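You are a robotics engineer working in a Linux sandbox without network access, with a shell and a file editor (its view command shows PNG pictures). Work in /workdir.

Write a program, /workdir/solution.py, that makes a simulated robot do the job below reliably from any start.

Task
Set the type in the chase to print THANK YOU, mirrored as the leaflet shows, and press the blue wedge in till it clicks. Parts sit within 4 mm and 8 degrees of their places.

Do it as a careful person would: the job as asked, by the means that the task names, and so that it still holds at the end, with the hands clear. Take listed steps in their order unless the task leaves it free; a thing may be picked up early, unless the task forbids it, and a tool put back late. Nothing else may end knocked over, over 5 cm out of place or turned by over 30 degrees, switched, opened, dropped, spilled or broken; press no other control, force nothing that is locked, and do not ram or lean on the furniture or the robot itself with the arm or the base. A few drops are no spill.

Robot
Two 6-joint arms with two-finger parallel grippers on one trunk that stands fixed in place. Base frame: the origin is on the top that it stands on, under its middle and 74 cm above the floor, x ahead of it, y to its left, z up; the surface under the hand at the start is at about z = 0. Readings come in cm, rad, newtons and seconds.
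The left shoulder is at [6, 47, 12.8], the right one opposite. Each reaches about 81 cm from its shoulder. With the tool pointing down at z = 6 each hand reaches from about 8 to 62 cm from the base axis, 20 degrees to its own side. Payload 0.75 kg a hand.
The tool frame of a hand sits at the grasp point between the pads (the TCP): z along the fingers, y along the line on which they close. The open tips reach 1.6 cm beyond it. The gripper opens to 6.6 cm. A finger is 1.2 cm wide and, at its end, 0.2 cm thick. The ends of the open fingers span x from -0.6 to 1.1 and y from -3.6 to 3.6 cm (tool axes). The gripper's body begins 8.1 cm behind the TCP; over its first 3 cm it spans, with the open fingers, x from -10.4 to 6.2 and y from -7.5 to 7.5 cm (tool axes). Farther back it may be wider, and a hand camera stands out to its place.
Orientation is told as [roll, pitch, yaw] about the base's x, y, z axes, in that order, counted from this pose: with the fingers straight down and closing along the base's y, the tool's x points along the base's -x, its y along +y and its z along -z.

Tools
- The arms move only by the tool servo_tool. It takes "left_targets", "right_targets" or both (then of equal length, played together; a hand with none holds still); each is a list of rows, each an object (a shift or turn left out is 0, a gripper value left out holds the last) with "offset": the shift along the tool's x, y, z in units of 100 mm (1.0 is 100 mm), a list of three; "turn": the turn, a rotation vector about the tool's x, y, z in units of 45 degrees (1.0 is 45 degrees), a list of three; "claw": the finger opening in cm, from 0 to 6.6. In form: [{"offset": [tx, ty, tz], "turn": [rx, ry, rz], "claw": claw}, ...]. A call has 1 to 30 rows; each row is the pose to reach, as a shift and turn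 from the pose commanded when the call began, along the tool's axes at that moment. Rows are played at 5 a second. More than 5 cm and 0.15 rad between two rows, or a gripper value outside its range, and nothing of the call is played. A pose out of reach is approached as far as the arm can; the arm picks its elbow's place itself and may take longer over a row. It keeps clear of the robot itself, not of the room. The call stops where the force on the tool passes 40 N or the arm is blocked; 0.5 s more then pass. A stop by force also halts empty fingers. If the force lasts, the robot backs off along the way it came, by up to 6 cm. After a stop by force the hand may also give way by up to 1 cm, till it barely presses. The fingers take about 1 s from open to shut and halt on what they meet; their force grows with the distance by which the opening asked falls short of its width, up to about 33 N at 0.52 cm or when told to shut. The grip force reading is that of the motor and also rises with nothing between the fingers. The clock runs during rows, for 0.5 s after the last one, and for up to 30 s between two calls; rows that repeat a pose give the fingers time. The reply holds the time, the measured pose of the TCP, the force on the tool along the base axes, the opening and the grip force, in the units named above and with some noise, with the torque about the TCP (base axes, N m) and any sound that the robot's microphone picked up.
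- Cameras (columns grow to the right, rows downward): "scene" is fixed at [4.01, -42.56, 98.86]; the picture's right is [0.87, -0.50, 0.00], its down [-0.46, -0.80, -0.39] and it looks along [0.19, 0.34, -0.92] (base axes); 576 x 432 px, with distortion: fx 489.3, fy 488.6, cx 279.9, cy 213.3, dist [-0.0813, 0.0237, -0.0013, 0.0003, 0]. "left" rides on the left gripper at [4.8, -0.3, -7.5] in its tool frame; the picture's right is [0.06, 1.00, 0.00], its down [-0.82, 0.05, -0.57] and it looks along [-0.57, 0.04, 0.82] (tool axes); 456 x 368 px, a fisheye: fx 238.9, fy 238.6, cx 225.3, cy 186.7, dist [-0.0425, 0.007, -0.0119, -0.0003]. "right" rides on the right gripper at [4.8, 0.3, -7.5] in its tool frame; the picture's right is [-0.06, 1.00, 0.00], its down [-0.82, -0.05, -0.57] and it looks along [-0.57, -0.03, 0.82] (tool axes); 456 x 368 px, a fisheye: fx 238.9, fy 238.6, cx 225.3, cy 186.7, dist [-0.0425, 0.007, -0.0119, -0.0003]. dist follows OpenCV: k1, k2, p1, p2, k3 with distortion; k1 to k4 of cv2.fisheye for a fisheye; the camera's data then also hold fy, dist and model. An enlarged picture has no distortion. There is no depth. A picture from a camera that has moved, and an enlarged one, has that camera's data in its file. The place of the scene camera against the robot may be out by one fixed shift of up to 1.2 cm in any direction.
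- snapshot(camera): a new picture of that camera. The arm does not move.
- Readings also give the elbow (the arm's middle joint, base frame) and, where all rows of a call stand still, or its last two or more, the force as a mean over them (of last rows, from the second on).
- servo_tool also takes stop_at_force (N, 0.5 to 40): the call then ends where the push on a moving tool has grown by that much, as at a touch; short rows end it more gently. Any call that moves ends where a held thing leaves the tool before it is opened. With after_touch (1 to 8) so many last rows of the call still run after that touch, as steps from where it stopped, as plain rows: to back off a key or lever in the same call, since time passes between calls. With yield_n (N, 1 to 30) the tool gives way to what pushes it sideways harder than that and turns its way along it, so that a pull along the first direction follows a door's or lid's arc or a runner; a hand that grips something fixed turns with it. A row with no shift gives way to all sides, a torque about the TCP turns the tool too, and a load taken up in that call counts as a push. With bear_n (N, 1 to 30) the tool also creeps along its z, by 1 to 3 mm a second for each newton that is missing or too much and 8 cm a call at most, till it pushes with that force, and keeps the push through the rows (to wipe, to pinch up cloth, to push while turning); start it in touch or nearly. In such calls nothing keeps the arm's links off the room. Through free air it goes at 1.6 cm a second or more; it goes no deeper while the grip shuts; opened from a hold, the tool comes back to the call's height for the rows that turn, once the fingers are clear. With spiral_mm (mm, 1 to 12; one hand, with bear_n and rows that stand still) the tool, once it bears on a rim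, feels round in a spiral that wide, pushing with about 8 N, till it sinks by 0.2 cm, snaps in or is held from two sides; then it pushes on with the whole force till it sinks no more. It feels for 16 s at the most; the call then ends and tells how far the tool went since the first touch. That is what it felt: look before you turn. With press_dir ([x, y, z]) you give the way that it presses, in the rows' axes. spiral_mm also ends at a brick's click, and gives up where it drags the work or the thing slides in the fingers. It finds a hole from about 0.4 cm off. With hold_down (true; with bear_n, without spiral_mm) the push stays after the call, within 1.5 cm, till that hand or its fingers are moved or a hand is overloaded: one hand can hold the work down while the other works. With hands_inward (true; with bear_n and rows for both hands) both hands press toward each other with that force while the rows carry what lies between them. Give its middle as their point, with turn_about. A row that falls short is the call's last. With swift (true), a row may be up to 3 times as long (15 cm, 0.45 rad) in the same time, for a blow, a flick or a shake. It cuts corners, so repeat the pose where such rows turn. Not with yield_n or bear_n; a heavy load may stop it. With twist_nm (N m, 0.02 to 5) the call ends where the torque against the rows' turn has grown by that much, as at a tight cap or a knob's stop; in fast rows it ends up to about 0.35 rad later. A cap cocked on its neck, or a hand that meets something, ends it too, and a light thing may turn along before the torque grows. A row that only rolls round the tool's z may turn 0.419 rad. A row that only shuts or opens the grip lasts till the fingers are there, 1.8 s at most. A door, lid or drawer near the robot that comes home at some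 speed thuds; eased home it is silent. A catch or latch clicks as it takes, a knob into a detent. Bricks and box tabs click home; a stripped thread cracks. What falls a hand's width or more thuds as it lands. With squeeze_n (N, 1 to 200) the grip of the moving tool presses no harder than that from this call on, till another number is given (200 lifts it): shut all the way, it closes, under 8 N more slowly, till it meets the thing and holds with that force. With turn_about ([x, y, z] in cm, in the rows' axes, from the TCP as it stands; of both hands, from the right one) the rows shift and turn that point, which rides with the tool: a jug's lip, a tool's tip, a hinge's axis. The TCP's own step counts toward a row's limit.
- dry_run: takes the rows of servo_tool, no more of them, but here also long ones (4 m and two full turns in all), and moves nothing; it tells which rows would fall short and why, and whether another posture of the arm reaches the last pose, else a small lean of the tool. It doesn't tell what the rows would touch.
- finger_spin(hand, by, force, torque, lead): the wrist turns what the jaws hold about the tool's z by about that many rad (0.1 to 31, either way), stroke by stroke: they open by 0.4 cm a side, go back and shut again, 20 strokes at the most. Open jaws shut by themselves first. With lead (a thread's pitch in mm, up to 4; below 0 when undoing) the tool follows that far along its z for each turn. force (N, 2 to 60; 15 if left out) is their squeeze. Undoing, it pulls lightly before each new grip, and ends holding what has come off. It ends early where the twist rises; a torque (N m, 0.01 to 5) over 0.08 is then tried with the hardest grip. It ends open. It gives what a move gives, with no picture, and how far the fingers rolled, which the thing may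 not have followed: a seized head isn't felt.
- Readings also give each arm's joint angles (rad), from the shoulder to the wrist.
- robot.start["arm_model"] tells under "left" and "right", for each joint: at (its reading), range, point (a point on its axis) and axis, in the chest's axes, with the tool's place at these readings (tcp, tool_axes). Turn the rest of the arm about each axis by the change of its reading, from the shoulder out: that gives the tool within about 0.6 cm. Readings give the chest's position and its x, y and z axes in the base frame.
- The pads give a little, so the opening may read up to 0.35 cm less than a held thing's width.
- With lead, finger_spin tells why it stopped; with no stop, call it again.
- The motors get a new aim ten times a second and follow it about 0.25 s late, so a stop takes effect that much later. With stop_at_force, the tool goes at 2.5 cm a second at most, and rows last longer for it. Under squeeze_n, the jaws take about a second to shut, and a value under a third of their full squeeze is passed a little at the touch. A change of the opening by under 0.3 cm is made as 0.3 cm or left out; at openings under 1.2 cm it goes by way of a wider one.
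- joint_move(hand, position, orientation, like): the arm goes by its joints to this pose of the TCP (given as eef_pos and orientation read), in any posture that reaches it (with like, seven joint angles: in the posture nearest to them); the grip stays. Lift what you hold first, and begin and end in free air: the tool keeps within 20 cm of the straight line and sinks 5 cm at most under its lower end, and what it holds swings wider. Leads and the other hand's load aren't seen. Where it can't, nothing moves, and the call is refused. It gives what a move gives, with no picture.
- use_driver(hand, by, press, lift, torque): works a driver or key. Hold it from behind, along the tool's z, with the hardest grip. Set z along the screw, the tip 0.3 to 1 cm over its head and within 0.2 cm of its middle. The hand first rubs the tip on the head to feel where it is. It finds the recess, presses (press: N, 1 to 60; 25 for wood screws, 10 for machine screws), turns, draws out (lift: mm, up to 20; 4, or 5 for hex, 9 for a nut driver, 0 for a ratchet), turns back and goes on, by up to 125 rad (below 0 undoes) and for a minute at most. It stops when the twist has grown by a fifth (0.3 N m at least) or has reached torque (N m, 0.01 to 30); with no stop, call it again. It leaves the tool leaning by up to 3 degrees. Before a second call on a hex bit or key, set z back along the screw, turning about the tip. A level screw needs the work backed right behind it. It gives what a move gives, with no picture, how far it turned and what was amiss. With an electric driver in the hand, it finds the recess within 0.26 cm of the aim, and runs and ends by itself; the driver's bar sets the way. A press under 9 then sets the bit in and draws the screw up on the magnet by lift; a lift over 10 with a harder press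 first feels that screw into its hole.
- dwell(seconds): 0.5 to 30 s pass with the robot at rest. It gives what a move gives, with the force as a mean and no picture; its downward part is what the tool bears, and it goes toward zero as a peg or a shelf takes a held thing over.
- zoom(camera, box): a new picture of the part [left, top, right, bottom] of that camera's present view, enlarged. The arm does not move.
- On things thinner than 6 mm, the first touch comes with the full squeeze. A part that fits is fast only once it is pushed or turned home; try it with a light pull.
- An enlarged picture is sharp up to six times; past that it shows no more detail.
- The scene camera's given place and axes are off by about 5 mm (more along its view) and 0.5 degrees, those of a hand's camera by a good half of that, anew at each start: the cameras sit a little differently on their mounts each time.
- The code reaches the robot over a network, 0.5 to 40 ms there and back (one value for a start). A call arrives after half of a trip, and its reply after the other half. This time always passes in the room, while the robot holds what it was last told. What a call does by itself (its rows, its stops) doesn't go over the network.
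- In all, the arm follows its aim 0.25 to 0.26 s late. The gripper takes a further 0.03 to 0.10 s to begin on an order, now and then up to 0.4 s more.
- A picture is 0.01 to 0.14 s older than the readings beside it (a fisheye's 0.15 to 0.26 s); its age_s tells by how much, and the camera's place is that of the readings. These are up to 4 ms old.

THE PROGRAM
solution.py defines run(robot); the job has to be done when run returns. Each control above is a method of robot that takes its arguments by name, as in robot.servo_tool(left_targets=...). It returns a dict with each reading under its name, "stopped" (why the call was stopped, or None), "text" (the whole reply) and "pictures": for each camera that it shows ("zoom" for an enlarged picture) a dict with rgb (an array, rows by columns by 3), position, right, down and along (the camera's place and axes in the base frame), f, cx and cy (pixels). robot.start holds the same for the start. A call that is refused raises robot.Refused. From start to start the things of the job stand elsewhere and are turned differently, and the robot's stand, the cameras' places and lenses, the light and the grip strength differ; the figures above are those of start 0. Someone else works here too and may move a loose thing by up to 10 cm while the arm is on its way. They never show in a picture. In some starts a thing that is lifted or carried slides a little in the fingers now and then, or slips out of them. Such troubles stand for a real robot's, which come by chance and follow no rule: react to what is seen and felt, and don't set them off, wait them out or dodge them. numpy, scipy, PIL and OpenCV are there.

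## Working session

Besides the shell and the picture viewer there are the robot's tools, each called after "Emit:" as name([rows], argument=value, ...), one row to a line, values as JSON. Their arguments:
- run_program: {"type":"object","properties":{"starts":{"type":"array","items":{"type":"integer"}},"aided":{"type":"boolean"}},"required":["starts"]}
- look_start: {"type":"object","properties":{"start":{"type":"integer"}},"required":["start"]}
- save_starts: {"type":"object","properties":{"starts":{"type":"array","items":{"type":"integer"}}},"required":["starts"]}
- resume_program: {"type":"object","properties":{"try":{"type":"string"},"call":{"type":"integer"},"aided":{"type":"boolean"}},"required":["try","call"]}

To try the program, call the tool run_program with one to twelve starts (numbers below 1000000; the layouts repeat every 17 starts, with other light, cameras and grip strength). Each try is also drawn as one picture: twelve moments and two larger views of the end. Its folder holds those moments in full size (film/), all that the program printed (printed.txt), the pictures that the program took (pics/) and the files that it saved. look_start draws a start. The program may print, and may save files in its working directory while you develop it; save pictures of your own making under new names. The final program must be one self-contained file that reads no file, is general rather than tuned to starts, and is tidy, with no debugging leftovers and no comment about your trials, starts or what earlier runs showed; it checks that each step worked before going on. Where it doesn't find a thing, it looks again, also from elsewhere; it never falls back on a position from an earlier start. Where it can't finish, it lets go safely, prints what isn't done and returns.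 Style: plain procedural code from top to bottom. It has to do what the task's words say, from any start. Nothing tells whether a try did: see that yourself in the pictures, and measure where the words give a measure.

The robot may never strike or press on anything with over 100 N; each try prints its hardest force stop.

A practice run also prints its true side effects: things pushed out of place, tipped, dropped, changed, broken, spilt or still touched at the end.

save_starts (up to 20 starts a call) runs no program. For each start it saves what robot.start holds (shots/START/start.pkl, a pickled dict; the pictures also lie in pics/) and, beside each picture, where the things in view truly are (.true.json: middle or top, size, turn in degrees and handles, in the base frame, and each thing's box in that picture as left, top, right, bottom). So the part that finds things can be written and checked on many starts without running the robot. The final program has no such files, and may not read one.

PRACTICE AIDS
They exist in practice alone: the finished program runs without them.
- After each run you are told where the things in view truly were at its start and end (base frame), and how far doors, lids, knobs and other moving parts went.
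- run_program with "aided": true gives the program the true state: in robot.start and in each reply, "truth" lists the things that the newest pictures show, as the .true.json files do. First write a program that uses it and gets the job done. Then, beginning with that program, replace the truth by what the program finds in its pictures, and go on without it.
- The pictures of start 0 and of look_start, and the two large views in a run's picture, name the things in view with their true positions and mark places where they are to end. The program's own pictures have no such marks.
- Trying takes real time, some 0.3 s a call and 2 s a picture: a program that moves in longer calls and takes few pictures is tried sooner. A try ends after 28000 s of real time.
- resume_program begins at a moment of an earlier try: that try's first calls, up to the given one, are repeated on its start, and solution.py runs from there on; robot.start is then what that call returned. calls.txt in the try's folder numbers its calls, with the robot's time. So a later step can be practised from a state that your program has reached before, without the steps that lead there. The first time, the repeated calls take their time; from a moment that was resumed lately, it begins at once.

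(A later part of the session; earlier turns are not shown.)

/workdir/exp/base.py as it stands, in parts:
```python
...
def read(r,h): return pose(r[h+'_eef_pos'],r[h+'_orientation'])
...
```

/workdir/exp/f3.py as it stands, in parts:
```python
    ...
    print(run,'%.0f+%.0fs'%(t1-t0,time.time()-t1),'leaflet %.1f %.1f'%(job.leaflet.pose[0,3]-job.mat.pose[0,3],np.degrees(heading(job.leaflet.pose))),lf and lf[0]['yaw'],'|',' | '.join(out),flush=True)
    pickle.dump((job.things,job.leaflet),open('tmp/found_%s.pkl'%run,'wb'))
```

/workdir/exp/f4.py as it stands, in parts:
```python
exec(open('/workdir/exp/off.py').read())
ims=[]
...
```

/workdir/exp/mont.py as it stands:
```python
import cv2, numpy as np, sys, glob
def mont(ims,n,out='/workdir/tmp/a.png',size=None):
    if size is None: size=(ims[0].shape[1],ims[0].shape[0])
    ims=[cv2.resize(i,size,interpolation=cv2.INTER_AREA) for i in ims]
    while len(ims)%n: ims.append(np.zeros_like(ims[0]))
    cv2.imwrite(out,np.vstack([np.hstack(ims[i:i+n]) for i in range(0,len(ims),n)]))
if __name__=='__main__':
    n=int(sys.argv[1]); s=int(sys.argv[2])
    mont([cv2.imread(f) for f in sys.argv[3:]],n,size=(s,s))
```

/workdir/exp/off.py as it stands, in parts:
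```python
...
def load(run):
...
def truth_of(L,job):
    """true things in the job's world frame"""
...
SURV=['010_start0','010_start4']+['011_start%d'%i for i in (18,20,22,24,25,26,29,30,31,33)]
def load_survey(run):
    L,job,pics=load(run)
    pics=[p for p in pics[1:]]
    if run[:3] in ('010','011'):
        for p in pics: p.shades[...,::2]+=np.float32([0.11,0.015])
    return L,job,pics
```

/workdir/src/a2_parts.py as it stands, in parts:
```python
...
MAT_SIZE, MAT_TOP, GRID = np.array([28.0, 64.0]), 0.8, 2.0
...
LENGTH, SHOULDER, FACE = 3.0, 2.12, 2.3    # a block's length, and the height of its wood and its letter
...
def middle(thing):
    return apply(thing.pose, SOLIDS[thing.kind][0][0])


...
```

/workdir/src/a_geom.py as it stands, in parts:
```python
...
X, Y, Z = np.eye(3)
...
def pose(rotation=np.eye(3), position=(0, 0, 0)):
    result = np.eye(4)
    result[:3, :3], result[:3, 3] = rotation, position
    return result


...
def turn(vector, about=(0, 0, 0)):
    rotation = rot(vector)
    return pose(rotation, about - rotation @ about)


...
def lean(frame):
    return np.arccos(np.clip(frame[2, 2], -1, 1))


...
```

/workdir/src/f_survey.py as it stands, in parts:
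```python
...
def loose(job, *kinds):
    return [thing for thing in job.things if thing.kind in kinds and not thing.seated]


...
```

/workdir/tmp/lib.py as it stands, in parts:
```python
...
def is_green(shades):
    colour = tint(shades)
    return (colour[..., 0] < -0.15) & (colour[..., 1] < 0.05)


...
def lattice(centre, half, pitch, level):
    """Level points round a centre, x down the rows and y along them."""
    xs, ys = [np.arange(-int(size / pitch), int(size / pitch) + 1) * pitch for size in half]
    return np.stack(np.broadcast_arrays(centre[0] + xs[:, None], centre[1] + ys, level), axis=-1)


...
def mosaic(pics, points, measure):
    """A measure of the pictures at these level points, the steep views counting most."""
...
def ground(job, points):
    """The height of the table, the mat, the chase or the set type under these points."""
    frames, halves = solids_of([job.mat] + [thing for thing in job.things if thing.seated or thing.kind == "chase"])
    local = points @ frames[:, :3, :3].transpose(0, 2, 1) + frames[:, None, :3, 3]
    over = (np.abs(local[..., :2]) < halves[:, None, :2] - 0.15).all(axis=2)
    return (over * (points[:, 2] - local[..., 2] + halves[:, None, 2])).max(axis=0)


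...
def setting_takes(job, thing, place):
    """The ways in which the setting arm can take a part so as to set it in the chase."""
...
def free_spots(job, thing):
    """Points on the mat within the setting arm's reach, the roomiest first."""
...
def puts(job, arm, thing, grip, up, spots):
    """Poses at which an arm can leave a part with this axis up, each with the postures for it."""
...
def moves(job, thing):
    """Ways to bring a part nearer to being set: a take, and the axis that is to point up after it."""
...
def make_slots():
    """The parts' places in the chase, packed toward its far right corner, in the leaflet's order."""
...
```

```bash
cd /workdir; export OMP_NUM_THREADS=1 OPENBLAS_NUM_THREADS=1; cat > exp/p1.py <<'E'
exec(open('/workdir/exp/off.py').read())
runs=SURV[int(sys.argv[1])::2] if len(sys.argv)==2 else sys.argv[2:]
for run in runs:
    L,job,pics=load_survey(run)
    T=truth_of(L,job)
    job.things,lf=pickle.load(open('tmp/found_%s.pkl'%run,'rb')); job.leaflet.pose=lf.pose
    job.chase=job.things[0]; job.slots=make_slots(); job.daring=0; job.random=np.random.default_rng(0)
    job.setter = min(job.arms, key=lambda arm: norm(arm.points[1, :2] - job.chase.pose[:2, 3]))
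    points = lattice(job.mat.pose[:2, 3], MAT_SIZE / 2 + 1, 0.5, MAT_TOP)
    green = cv2.blur(mosaic(pics, points, lambda shades, valid: is_green(shades)), (2, 2))
    job.taken = points[(green < 0.45) | (ground(job, points.reshape(-1, 3)).reshape(green.shape) < 0.1)]
    for th in job.things:
        if th.kind=='blank':
            t=min(T,key=lambda t:norm(t.c[:2]-middle(th)[:2])); th.kind=t.kind
            if th.pose[:2,2]@(middle(th)[:2]-job.mat.pose[:2,3])<0: th.pose=th.pose@turn(Y*np.pi,(0,0,SHOULDER/2))
    out=[];t0=time.time()
    for slot in job.slots:
        th=min(loose(job,slot.kind),key=lambda thing: 20 * lean(thing.pose) + norm(middle(thing) - job.setter.points[1]))
        s=slot.kind+':'
        for step in range(5):
            t1=time.time()
            job.daring=0.1*np.clip(step-2,0,4)
            if any(setting_takes(job,th,th.pose)):
                s+='S'; break
            m=next(moves(job,th),None)
            if m is None: s+='X(%.0fs %s)'%(time.time()-t1,np.round(middle(th)[:2])); continue
            take,up=m
            put=next(puts(job,take.arm,th,take.grip,up,free_spots(job,th)))
            s+='%s%.0f/%.0f'%(take.arm.name[0],np.degrees(np.arccos(-(th.pose@take.grip.tool)[2,2])),np.degrees(np.arccos(min(1,-(put.place@take.grip.tool)[2,2]))))+('u' if up[2]>.5 else '_')+('(%.0fs)'%(time.time()-t1) if time.time()-t1>3 else '')
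            th.pose=put.final
        th.pose=job.chase.pose@slot.pose; th.seated=True; slot.thing=th
        out.append(s)
    print(run,job.setter.name,job.mat.pose[:2,3],'%.0fs'%(time.time()-t0),' '.join(out),flush=True)
E
python3 exp/p1.py 0 > tmp/o0 2>&1 & python3 exp/p1.py 1 > tmp/o1 2>&1; wait; cat tmp/o0 tmp/o1 | cut -c1-400
```

```text
010_start0 right [ 33.  -17.5] 2s T:r17/17uS H:S A:S N:r17/17uS K:S bar:S heart:S Y:S O:r0/0uS U:r17/17uS heart:r17/17_r32/46uS wedge:S
011_start18 right [ 33.  -13.5] 2s T:r11/17uS H:S A:r45/29uS N:S K:S bar:S heart:S Y:S O:l1/3uS U:l0/1uS heart:l0/0uS wedge:r17/17_r45/45uS
011_start22 right [ 32.5 -18.5] 3s T:r17/17uS H:r45/29uS A:S N:r0/0_r45/29uS K:S bar:S heart:S Y:l0/0uS O:r17/17uS U:S heart:S wedge:r0/0_r45/39uS
011_start25 right [ 32.5 -14. ] 3s T:S H:S A:S N:r17/17uS K:S bar:S heart:S Y:S O:r17/17uS U:l32/38uS heart:l0/0uS wedge:r0/0_r45/45uS
011_start29 right [ 33.  -16.5] 2s T:r45/29uS H:S A:S N:S K:S bar:S heart:r17/17uS Y:l0/0uS O:l0/0uS U:S heart:r17/17_r32/46uS wedge:S
011_start31 left [28.  3.] 3s T:S H:r45/45uS A:S N:S K:r0/0uS bar:r0/0uS heart:S Y:S O:S U:S heart:S wedge:r32/32_l45/45uS
010_start4 left [22.5  2.5] 3s T:S H:r0/0uS A:r0/0uS N:S K:r0/0uS bar:S heart:S Y:S O:S U:l17/37uS heart:r45/29uS wedge:l17/46uS
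011_start20 right [34. -9.] 6s T:l0/0uS H:r17/17_r45/29uS A:S N:l0/0uS K:S bar:S heart:S Y:l10/13uS O:l0/0uS U:l0/0uS heart:S wedge:r0/0_r45/45uS
011_start24 right [ 34. -18.] 3s T:l0/15uS H:S A:S N:r0/0_r32/38uS K:S bar:S heart:S Y:l2/3uS O:l0/0uS U:S heart:l0/2uS wedge:r0/0_r45/45uS
011_start26 right [32.5 -8.5] 3s T:l0/0uS H:S A:S N:S K:r17/17uS bar:X(0s [ 48. -23.])X(0s [ 48. -23.])X(0s [ 48. -23.])X(0s [ 48. -23.])X(0s [ 48. -23.]) heart:r2/21uS Y:l0/0uS O:l0/0uS U:l0/0uS heart:r17/17uS wedge:r0/0_r45/45uS
011_start30 right [ 38. -22.] 3s T:l0/0uS H:S A:S N:r17/29uS K:S bar:S heart:r45/45uS Y:S O:r17/17uS U:S heart:r0/0_r45/45uS wedge:r0/0_r45/45uS
011_start33 right [31.5 -9. ] 3s T:r17/17uS H:S A:S N:r45/29uS K:S bar:S heart:S Y:l0/0uS O:l0/0uS U:l0/0uS heart:l0/0uS wedge:r0/0_r45/45uS
```

```bash
cd /workdir && ls && wc -l src/*.py && cat build.sh && cat src/a_geom.py src/a2_parts.py src/b_motion.py
```

```text
build.sh
exp
pics
runs
shots
solution.py
src
start0
tmp
   67 src/a2_parts.py
   80 src/a_geom.py
  251 src/b_motion.py
  136 src/c_pictures.py
  104 src/d_ways.py
   60 src/dbg.py
  202 src/e1_match.py
  296 src/e2_find.py
  201 src/f_survey.py
  161 src/g_plan.py
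  270 src/h_work.py
   69 src/main.py
 1897 total
#!/bin/bash
# usage: build.sh [checkpoint.pkl]   (debug build)
cd /workdir
cat src/a_geom.py src/a2_parts.py src/b_motion.py src/c_pictures.py src/d_ways.py src/e*.py src/f*.py src/g*.py src/h*.py src/dbg.py src/main.py > tmp/lib.py
cp tmp/lib.py solution.py
if [ -n "$1" ]; then echo "RESUME = '/workdir/$1'" >> solution.py; else echo "RESUME = None" >> solution.py; fi
python3 -c "import ast;ast.parse(open('/workdir/solution.py').read())"
"""Set THANK YOU in the chase, mirrored as the leaflet shows, and lock it with the wedge.

Lengths are in cm, angles in rad, poses are 4 x 4 matrices. The world frame has the table
at z = 0 and its x and y along the lines of the mat, whose grid also calibrates the arms.
"""
from itertools import product
from types import SimpleNamespace

import cv2
import numpy as np
from numpy.linalg import inv, norm
from scipy.spatial import cKDTree
from scipy.spatial.transform import Rotation

X, Y, Z = np.eye(3)
DOWN = np.diag([-1.0, 1.0, -1.0])      # tool axes with the fingers straight down


class Trouble(Exception):
    """A step did not work out."""


# ---------------------------------------------------------------- geometry

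def rot(vector):
    return cv2.Rodrigues(np.asarray(vector, float))[0]


def rotvec(matrix):
    return Rotation.from_matrix(matrix).as_rotvec()


def pose(rotation=np.eye(3), position=(0, 0, 0)):
    result = np.eye(4)
    result[:3, :3], result[:3, 3] = rotation, position
    return result


def shift(x=0.0, y=0.0, z=0.0):
    return pose(position=(x, y, z))


def turn(vector, about=(0, 0, 0)):
    rotation = rot(vector)
    return pose(rotation, about - rotation @ about)


def apply(frame, points):
    return np.asarray(points, float) @ frame[:3, :3].T + frame[:3, 3]


def nudge(frame, change):
    """Turn a pose about its origin and shift it, both along the outer axes."""
    return pose(rot(change[:3]) @ frame[:3, :3], frame[:3, 3] + change[3:6])


def difference(goal, frame):
    """The change that nudges frame into goal."""
    return np.r_[rotvec(goal[:3, :3] @ frame[:3, :3].T), goal[:3, 3] - frame[:3, 3]]


def heading(frame):
    return np.arctan2(frame[1, 0] - frame[0, 1], frame[0, 0] + frame[1, 1])


def lean(frame):
    return np.arccos(np.clip(frame[2, 2], -1, 1))


def wrap(value, period=2 * np.pi):
    return (value + period / 2) % period - period / 2


def box(centre, size):
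    return np.array(centre, float), np.array(size, float) / 2


def corners(solid):
    return solid[0] + solid[1] * np.array(list(product((-1, 1), repeat=3)))



# ---------------------------------------------------------------- the things

# A part's frame lies in the middle of its foot: x along the row, y toward the letter's top.
MAT_SIZE, MAT_TOP, GRID = np.array([28.0, 64.0]), 0.8, 2.0
WIDTH = {"T": 2.2, "H": 2.3, "A": 2.5, "N": 2.4, "K": 2.4, "Y": 2.5, "O": 2.2, "U": 2.2, "heart": 2.45,
         "L": 2.0, "E": 2.0, "V": 2.6, "blank": 2.35}
KINDS = [kind for kind in WIDTH if kind != "blank"]    # a blank is a block whose letter has not been seen
LENGTH, SHOULDER, FACE = 3.0, 2.12, 2.3    # a block's length, and the height of its wood and its letter
POCKET = np.array([12.0, 9.4])
FLOOR, WALL = 0.3, 1.2                     # the chase's floor over the mat, and its walls over the floor
RIM = np.array([14.8, 12.2])
LEAFLET_WIDTH, LEAFLET_LEAN = 42, 0.47

SOLIDS = {kind: [box((0, 0, SHOULDER / 2), (width, LENGTH, SHOULDER))] for kind, width in WIDTH.items()}
SOLIDS["bar"] = [box((0, 0, 0.8), (11.8, 1.6, 1.6))]
SOLIDS["wedge"] = [box((0, 0, 0.9), (11.8, 1.6, 0.6)), box((0, 0, 0.3), (11.8, 1.0, 0.6)), box((0, 0, 2.2), (4.4, 1.0, 2.0))]
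SOLIDS["chase"] = [box((0, 0, -FLOOR / 2), (*RIM, FLOOR)), box((0, -6.8, 0.45), (4.2, 1.4, 1.5))] + [
    box(np.r_[side * (RIM + POCKET) / 4, WALL / 2], np.r_[np.where(side, (RIM - POCKET) / 2, RIM), WALL])
    for side in np.array([(1, 0), (-1, 0), (0, 1), (0, -1)])]
SOLIDS["mat"] = [box((0, 0, MAT_TOP / 2), (*MAT_SIZE, MAT_TOP))]
SOLIDS["leaflet"] = [box((0, 5, 15), (LEAFLET_WIDTH + 0.6, 10, 30))]
SOLIDS["trunk"] = [box((0, 0, 50), (9, 9, 100))]
SOLIDS["stand"] = [box((0, 0, 1), (18, 18, 2)), box((0, 0, 8), (12, 12, 16))]


def make_thing(kind, place, score=0.0):
    return SimpleNamespace(kind=kind, pose=place, score=score, seated=False, staged=False)


def middle(thing):
    return apply(thing.pose, SOLIDS[thing.kind][0][0])


def solids_of(things):
    """The boxes of these things, as inverse poses and half sizes."""
    pairs = [(inv(thing.pose @ shift(*centre)), half) for thing in things for centre, half in SOLIDS[thing.kind]]
    return np.reshape([pair[0] for pair in pairs], (-1, 4, 4)), np.reshape([pair[1] for pair in pairs], (-1, 3))


def gaps(points, solids):
    """Each point's distance from the nearest box, below zero inside."""
    frames, halves = solids
    beyond = np.abs(points @ frames[:, :3, :3].transpose(0, 2, 1) + frames[:, None, :3, 3]) - halves[:, None]
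    return (norm(np.maximum(beyond, 0), axis=2) + np.minimum(beyond.max(axis=2), 0)).min(axis=0)


def skin(solid, pitch):
    """Points all over a box."""
    centre, half = solid
    points = np.array(list(product(*[np.linspace(-1, 1, int(2 * size / pitch) + 2) for size in half])))
    return centre + half * points[np.abs(points).max(axis=1) == 1]


TIP = 1.6                                  # how far the fingertips reach beyond the tool's point
PAD = 0.25                                 # and how far their middle lies from it along x
OPEN = 6.6
FINGER = np.array([(PAD + x * (0.6 + 0.25 * up), y * (0.15 + 0.25 * up), TIP - up)
                   for up in (0, 0.3, 0.6, 1, 1.5, 2, 3, 4, 5, 7) for x in (-1, -0.5, 0, 0.5, 1) for y in (0, 1)])
HAND = np.vstack([skin(solid, 1.5) for solid in (
    box((0, 0, -9), (4.6, 15, 6)), box((4.5, 0, -9), (3.4, 3, 4.6)),
    box((-7, 0, -12.4), (6.8, 4.4, 4.2)), box((0, 0, -18), (7, 7, 12)))])


def fingers(opening):
    return [(FINGER + Y * opening / 2) * (1, side, 1) for side in (-1, 1)]

# ---------------------------------------------------------------- the arms

JOINTS = [0, 1, 3, 4, 5, 6]            # the third entry of the readings is no joint
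# How far a joint's aim has to lead it when it turns up and when it turns down.
LEAD = np.array([[3, 0, 1, 3, 3, 4], [-3, -30, -16, -2, -3, -5]]) * 1e-3
SHOULDER_LEAD = np.array([7, 21]) * 1e-3    # its change with the shoulder's load


def make_arm(start, name):
    model = start["arm_model"][name]
    chest = pose(Rotation.from_matrix(np.array(start["chest axes"]).T).as_matrix(), start["chest position"])
    axes = np.array(model["axis"])[JOINTS] @ chest[:3, :3].T
    tool = pose(Rotation.from_matrix(np.array(model["tool_axes"]).T).as_matrix(), model["tcp"])
    arm = SimpleNamespace(
        name=name, zero=np.array(model["at"])[JOINTS], limits=np.array(model["range"])[JOINTS],
        points=apply(chest, np.array(model["point"])[JOINTS]), axes=axes / norm(axes, axis=1)[:, None],
        tool=chest @ tool, errors=np.zeros(17), fixes=[], lead=LEAD.copy(),
        aim=None, held=None, parked=False, calibrated=False, cast=np.zeros(2))
    read_arm(arm, start)
    arm.mount = inv(arm.reading) @ camera_pose(start["pictures"][name])
    return arm


def read_arm(arm, reply):
    rotation = Rotation.from_euler("xyz", reply[arm.name + "_orientation"]).as_matrix() @ DOWN
    arm.reading = pose(rotation, reply[arm.name + "_eef_pos"])
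    angles = np.array(reply[arm.name + "_joint angles"])[JOINTS]
    exact = solve_joints(arm, arm.reading, angles)
    arm.q = angles if exact is None else exact
    arm.opening = reply[arm.name + "_gripper_width"]
    arm.force = np.array(reply[arm.name + "_ft_force"])


def chain(arm, q):
    """The tool's pose as the motors reckon it, and its Jacobian (turn, then shift)."""
    rotation, origin = np.eye(3), np.zeros(3)
    points, axes = np.empty((6, 3)), np.empty((6, 3))
    for i in range(6):
        points[i], axes[i] = rotation @ arm.points[i] + origin, rotation @ arm.axes[i]
        rotation = rotation @ rot(arm.axes[i] * (q[i] - arm.zero[i]))
        origin = points[i] - rotation @ arm.points[i]
    tool = pose(rotation, origin) @ arm.tool
    return tool, np.vstack([axes.T, np.cross(axes, tool[:3, 3] - points).T])


def solve_joints(arm, goal, q):
    for _ in range(25):
        tool, jacobian = chain(arm, q)
        step = np.linalg.lstsq(jacobian, difference(goal, tool), rcond=1e-6)[0]
        size = np.abs(step).max()
        q = q + step * min(1, 0.4 / max(size, 1e-9))
        if size < 1e-4:
            return q
    return None


def loads(arm, q):
    """The lever of the hand's weight on each joint, in forearm lengths."""
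    tool, jacobian = chain(arm, q)
    return (jacobian[5] + np.cross(jacobian[:3].T, -10 * tool[:3, 2])[:, 2]) / 30


def joint_errors(arm, q, errors):
    return errors[:6] + np.r_[0, errors[6:8], 0, errors[8], 0] * loads(arm, q)


def tool_pose(arm, q=None, errors=None):
    """The true pose of the tool, with the joints' zero errors and sag and the arm's place allowed for."""
    q = arm.q if q is None else q
    errors = arm.errors if errors is None else errors
    return shift(*errors[15:]) @ chain(arm, q + joint_errors(arm, q, errors))[0]


def lens(arm, errors=None):
    """The true pose of the hand's camera on the tool."""
    errors = arm.errors if errors is None else errors
    return pose(rot(errors[9:12]), errors[12:15]) @ arm.mount


def posture(arm, goal, near=None):
    """Joint readings at which the tool truly has this pose, or None if it is out of reach."""
    errors = arm.errors
    goal = shift(*-errors[15:]) @ goal
    wrist = apply(goal, inv(arm.tool)[:3] @ np.r_[arm.points[4], 1]) - arm.points[1]
    if norm(wrist) > norm(np.diff(arm.points[[1, 2, 4]], axis=0), axis=1).sum() - 1.5:
        return None
    q = near
    if near is None:
        known = arm.points[4] - arm.points[1]
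        swing = wrap(np.arctan2(wrist[1], wrist[0]) - np.arctan2(known[1], known[0])) * np.sign(arm.axes[0, 2])
        q = np.array([arm.zero[0] + swing, 0.2, 1.6, 0, 1.3, 0])
        q[5] = heading(inv(chain(arm, q)[0]) @ goal) * np.sign(arm.axes[5] @ arm.tool[:3, 2])
    q = solve_joints(arm, goal, q)
    if q is None:
        return None
    if near is None:
        q[5] = wrap(q[5])
    q = q - joint_errors(arm, q, errors)
    inside = (q > arm.limits[:, 0] + 0.06).all() and (q < arm.limits[:, 1] - 0.06).all()
    return q if inside and q[4] > 0.3 and abs(q[3]) < 1.7 else None


def calibrate(arm, whole=False):
    """Fit the arm's errors to its camera's fixes on the grid, which repeats across the mat."""
    spread = np.r_[[0.04] * 6, [0.01] * 3, [0.005] * 3, [0.25] * 3, 50, 50]
    fixes = arm.fixes[-50:]

    def misses(errors):
        return np.array([difference(seen, tool_pose(arm, q, errors) @ lens(arm, errors)) for q, seen in fixes])

    for stage in ("level", "place") if whole else ("place",):
        noise = np.array([0.003] * 3 + ([1e3] * 2 if stage == "level" else [0.06] * 2) + [0.06])
        if stage == "place" and whole:
            phase = np.exp(2j * np.pi * misses(arm.errors)[:, 3:5] / GRID).sum(axis=0)
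            arm.errors[15:] += np.angle(phase) * GRID / (2 * np.pi)
        for soft in (8, 4, 2, 2) if whole else (2,):
            miss = misses(arm.errors)
            slopes = np.stack([(miss - misses(arm.errors + 1e-5 * unit)) / 1e-5 / noise for unit in np.eye(17)], axis=2)
            miss[:, 3:5] = wrap(miss[:, 3:5], GRID)
            miss /= noise
            weight = 1 / (1 + (miss ** 2).mean(axis=1) / soft ** 2)
            normal = np.einsum("n,nij,nik->jk", weight, slopes, slopes) + np.diag(spread ** -2.0)
            pull = np.einsum("n,nij,ni->j", weight, slopes, miss) - arm.errors / spread ** 2
            arm.errors = arm.errors + np.linalg.solve(normal, pull)


def take_reply(job, reply):
    for arm in job.arms:
        read_arm(arm, reply)
    job.clicks += any(sound in reply["text"].partition("heard")[2] for sound in ("snap", "click"))
    dbg_reply(job, reply)  # dbg
    return reply


def anchor(job, arm):
    """Tell the arm to be where it is, so that its commanded pose is known."""
    angles = Rotation.from_matrix(arm.reading[:3, :3] @ DOWN).as_euler("xyz")
    aim = arm.q.copy()
    take_reply(job, job.robot.joint_move(hand=arm.name, position=arm.reading[:3, 3].tolist(),
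                                         orientation=angles.tolist()))
    arm.aim = aim


def rows_for(arm, aims):
    back = inv(chain(arm, arm.aim)[0])
    rows, last = [], np.zeros(3)
    for q in aims:
        step = back @ chain(arm, q)[0]
        short = rotvec(step[:3, :3])
        last = min(short, short * (1 - 2 * np.pi / max(norm(short), 1e-9)), key=lambda vector: norm(vector - last))
        rows.append({"offset": (step[:3, 3] / 10).tolist(), "turn": (last / (np.pi / 4)).tolist()})
    return rows


def play(job, arm, aims, claw=None, **options):
    """Send joint aims as servo rows. Returns False if the arm was stopped on the way."""
    fine = []
    for before, after in zip([arm.aim] + aims, aims):
        change = np.abs(chain(arm, before)[1] @ (after - before))
        count = int(max(norm(change[:3]) / 0.135, norm(change[3:]) / 4.3)) + 1
        fine += list(np.linspace(before, after, count + 1)[1:])
    for first in range(0, len(fine), 22):
        part = fine[first:first + 22]
        rows = rows_for(arm, part)
        if claw is not None:
            rows = [dict(row, claw=float(claw)) for row in rows]
        reply = take_reply(job, job.robot.servo_tool(**{arm.name + "_targets": rows}, **options))
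        arm.aim = part[-1]
        if reply["stopped"]:
            arm.aim = arm.q.copy()
            return False
        if "out of reach" in reply["text"]:
            anchor(job, arm)
            return False
    return True


def lead_of(arm, q):
    lead = arm.lead.copy()
    lead[:, 1] += SHOULDER_LEAD * (loads(arm, q)[1] + 1)
    return lead


def follow(job, arm, path, hold=0, learn=True, **options):
    """Run through these postures, each joint's aim leading it by as much as its friction asks."""
    aims, here, ahead = [], arm.q, arm.aim - arm.q
    way = np.zeros(6)
    still = np.abs(path - here).max(axis=0) < 1.2e-3
    for q in np.where(still, here, path):
        moving = np.abs(q - here) > 2e-4
        way = np.where(moving, np.sign(q - here), way)
        lead = lead_of(arm, q)
        ahead = np.where(way > 0, lead[0], np.where(way < 0, lead[1], ahead))
        if not aims:
            aims.append(here + ahead)
        aims.append(q + ahead)
        here = q
    done = play(job, arm, aims + [aims[-1]] * hold, **options)
    if done and learn:
        behind = np.clip(here - arm.q, -0.005, 0.005)
        arm.lead += 0.6 * behind * np.array([way > 0, way < 0])
        arm.lead = np.clip(arm.lead, LEAD - 0.015, LEAD + 0.015)
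    return done


def line(arm, goals, step=1.0, near=None):
    """Postures along straight ways through these poses of the tool, slowing down at each."""
    path = [arm.q if near is None else near]
    start = tool_pose(arm, path[0])
    for goal in goals:
        change = difference(goal, start)
        count = int(np.ceil(max(norm(change[3:]) / step, norm(change[:3]) / (0.08 * min(1, 2 * step)), 1e-6)))
        for share in np.r_[np.arange(1, count), count - 0.3, count] / count:
            path.append(posture(arm, nudge(start, change * share), path[-1]))
            if path[-1] is None:
                raise Trouble("the %s arm does not reach" % arm.name)
        start = goal
    return path[1:]


def glide(job, arm, *goals, step=1.0, **options):
    return follow(job, arm, line(arm, goals, step), **options)


def miss_of(arm, goal):
    """How far the fingertips' neighbourhood is from where goal would have it."""
    change = difference(goal, tool_pose(arm))
    return norm(change[3:]) + 3 * norm(change[:3])


def settle(job, arm, goal, within=0.06, tries=4, **options):
    """Go to a pose in free air and correct until the readings agree with it."""
    for _ in range(tries):
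        if not glide(job, arm, goal, hold=1, **options):
            raise Trouble("the %s arm was stopped" % arm.name)
        if miss_of(arm, goal) < within:
            break


def set_claw(job, arm, claw, rows=3, **options):
    return play(job, arm, [arm.aim] * rows, claw=claw, **options)


def sweep(start, goal, slow=1.0):
    """Postures from start to goal by the joints, easing in and out."""
    size = np.abs((goal - start) * [1.6, 1.4, 1.2, 1, 1, 1]).max() * slow
    count = int(np.ceil(size / 0.13)) + 3
    speed = np.minimum(1, np.minimum(np.arange(1, count + 1), np.arange(count, 0, -1)) ** 1.5 / 4)
    return [start + (goal - start) * share for share in np.cumsum(speed) / speed.sum()]
```

```bash
cd /workdir && cat src/g_plan.py
```

```text
# ---------------------------------------------------------------- choosing grips and places

SLACK = 1.2                                # how much wider than a part the fingers open for it
STANDOFF = 5.0
TILT = 0.8                                 # the most that the hand leans to take or leave a part


def make_grip(tips, closing, approach, width):
    """A grip in a part's frame: where the fingertips are, the line they close on and the way they point."""
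    tool = pose(np.c_[np.cross(closing, approach), closing, approach], tips) @ shift(-PAD, 0, -TIP)
    return SimpleNamespace(tool=tool, width=width)


def setting_grips(kind):
    """Grips from straight above that keep the fingers over the chase's walls."""
    height, closing, width = {"bar": (0.75, Y, 1.6), "wedge": (2.3, X, 4.4)}.get(kind, (SHOULDER - 0.78, Y, LENGTH))
    return [make_grip(height * Z, side * closing, -Z, width) for side in (1, -1)]


def handling_grips(thing):
    """Deeper grips from all sides, to move a part or stand it up."""
    if thing.kind == "wedge":
        holds = [(2.0 * Z, 0.05, X, 4.4), (1.6 * Z, 0.2, Z, 3.2)]
    elif thing.kind == "bar":
        holds = [(0.8 * Z, 0.2, Y, 1.6)]
    else:
        holds = [(1.1 * Z, 0.4, axis, width) for axis, width in ((X, WIDTH[thing.kind]), (Y, LENGTH), (Z, FACE))]
    grips = []
    for (centre, depth, axis, width), side, angle in product(holds, (1, -1), (0, -0.3, 0.3, -0.55, 0.55, -0.79, 0.79)):
        down = -thing.pose[2, :3]
        if abs(down @ axis) < 0.6:
            down = down - (down @ axis) * axis
            approach = rot(axis * angle) @ down / norm(down)
            grips.append(make_grip(centre + depth * approach, side * axis, approach, width))
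    return grips


def hand_room(tool, opening, solids):
    """The room to spare round the open hand at this pose and on its way there."""
    ends = np.vstack(fingers(opening))
    return min(min(room(ends, tool @ shift(z=-back), solids) - 0.12, room(HAND, tool @ shift(z=-back), solids) - 0.6)
               for back in (0, 2.5))


def reach(arm, tool):
    """The postures for a pose of the tool and for standing back from it, or None."""
    q = posture(arm, tool)
    back = None if q is None else posture(arm, tool @ shift(z=-STANDOFF), q)
    return None if back is None else (q, back)


def takes(job, thing, place, grips, arms):
    """The ways to take a part that lies at place."""
    solids = solids_of(job.fixtures + others_than(job, thing) + [make_thing(thing.kind, place)])
    for grip in grips:
        tool = place @ grip.tool
        tilt = np.arccos(min(1, -tool[2, 2]))
        postures = [(arm, reach(arm, tool)) for arm in arms] if tilt < TILT + 0.1 else []
        if any(found for _, found in postures):
            space = hand_room(tool, grip.width + SLACK, solids)
            for arm, found in postures:
                if found and space > -job.daring:
                    cost = 0.5 * tilt - 3 * min(space, 0.4) + 0.3 * (arm is not job.setter) + 0.05 * effort(arm, found[1])
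                    yield SimpleNamespace(arm=arm, grip=grip, q=found[0], back=found[1], cost=cost + job.random.uniform(0, job.daring))


def setting_takes(job, thing, place):
    """The ways in which the setting arm can take a part so as to set it in the chase."""
    slot = next((slot for slot in job.slots if slot.kind == thing.kind and not slot.thing), job.slots[0])
    solids, grips = solids_of(job.fixtures), []
    for grip in setting_grips(thing.kind):
        tool = job.chase.pose @ slot.pose @ grip.tool
        if reach(job.setter, tool) and room(HAND, tool, solids) > 1:
            grips.append(grip)
    return takes(job, thing, place, grips, [job.setter])


def stage_of(kind, up):
    """0 for a part that stands with this axis up, 1 if it lies on its side, 2 if on its face."""
    return 0 if kind == "bar" else int(1 - np.round(up[2] * 0.75))


def rests(thing, grip):
    """The axes with which a part held so can be left upward, each with the lean of the hand that it takes."""
    ups = (Z,) if thing.kind == "bar" else (Z, Y, -Y) if thing.kind == "wedge" else (Z, X, -X, Y, -Y, -Z)
    topple = 0.35 if thing.kind in WIDTH else 0.1
    for up in ups:
        tilt = np.arccos(np.clip(-grip.tool[:3, 2] @ up, -1, 1))
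        if abs(grip.tool[:3, 1] @ up) < 0.1 and tilt < TILT + topple:
            yield up, tilt, topple


def gets_on(job, thing, place, up):
    """Whether a part left at place can be set from there or turned further toward upright."""
    if thing.kind == "blank":
        return True
    stage = stage_of(thing.kind, up)
    if stage == 0:
        return any(setting_takes(job, thing, place))
    grips = [grip for grip in handling_grips(make_thing(thing.kind, place))
             if any(stage_of(thing.kind, axis) < stage for axis, _, _ in rests(thing, grip))]
    return any(takes(job, thing, place, grips, [job.setter]))


def free_spots(job, thing):
    """Points on the mat within the setting arm's reach, the roomiest first."""
    points = lattice(job.mat.pose[:2, 3], MAT_SIZE / 2 - 2, 1, MAT_TOP + 1).reshape(-1, 3)
    space = gaps(points, obstacles(job, thing, job.mat))
    bare = cKDTree(job.taken[:, :2]).query(points[:, :2])[0]
    away = norm(points[:, :2] - job.setter.points[1, :2], axis=1)
    merit = np.minimum(space, 7) + np.minimum(bare, 3) - 0.1 * np.abs(away - 38) - 0.04 * norm(points - middle(thing), axis=1)
    merit += job.random.uniform(0, 10 * job.daring, len(points))
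    spots = []
    for i in np.argsort(-merit):
        if space[i] > 2.8 and bare[i] > 2 and away[i] < 58 and all(norm(points[i] - spot) > 2.5 for spot in spots):
            spots.append(points[i])
    return spots


def puts(job, arm, thing, grip, up, spots):
    """Poses at which an arm can leave a part with this axis up, each with the postures for it."""
    solids, loose_solids = obstacles(job, thing), obstacles(job, thing, job.mat)
    taken = cKDTree(job.taken[:, :2])
    tilt, topple = next((tilt, topple) for axis, tilt, topple in rests(thing, grip) if axis @ up > 0.9)
    level = pose(rot(np.cross(up, Z) * np.pi / 2) if up[2] == 0 else rot(X * np.pi * (up[2] < 0)))
    level = level @ shift(*-SOLIDS[thing.kind][0][0])
    righting = np.cross(level[:3, :3] @ grip.tool[:3, 2], -Z) / max(np.sin(tilt), 1e-6)
    for spot, yaw in product(spots, np.arange(12) * np.pi / 6):
        if norm(spot[:2] - arm.points[1, :2]) > 60 + 20 * np.sin(tilt):
            continue
        final = at_rest(job, thing.kind, shift(*spot) @ turn(Z * yaw) @ level)
        body = apply(final, SKINS[thing.kind])
        if taken.query(body[:, :2])[0].min() < 0.6 or gaps(body, loose_solids).min() < 1.2:
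            continue
        for left in sorted({max(0, tilt - TILT), min(topple, max(0, tilt - 0.5))}):
            place = at_rest(job, thing.kind, shift(*spot) @ turn(Z * yaw) @ turn(righting * left) @ level)
            postures = reach(arm, place @ grip.tool)
            if postures and hand_room(place @ grip.tool, grip.width + SLACK, solids) > 0:
                if gets_on(job, thing, final, up):
                    yield SimpleNamespace(place=place, final=final, q=postures[0])
                break


def moves(job, thing):
    """Ways to bring a part nearer to being set: a take, and the axis that is to point up after it."""
    now = stage_of(thing.kind, thing.pose[2, :3])
    options = []
    for take in takes(job, thing, thing.pose, handling_grips(thing), job.arms):
        for up, tilt, _ in rests(thing, take.grip):
            stage = stage_of(thing.kind, up)
            if thing.kind == "blank":
                stage = int((up @ thing.pose[2, :3] > 0.7) == thing.staged)
            if stage <= now or thing.kind == "blank":
                options.append((stage, take.cost + 0.5 * tilt + 2 * max(0, tilt - TILT), take, up))
    spots = free_spots(job, thing)
    for stage in range(3):
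        for _, _, take, up in sorted((option for option in options if option[0] == stage), key=lambda option: option[1])[:10]:
            if any(puts(job, take.arm, thing, take.grip, up, spots)):
                yield take, up
```

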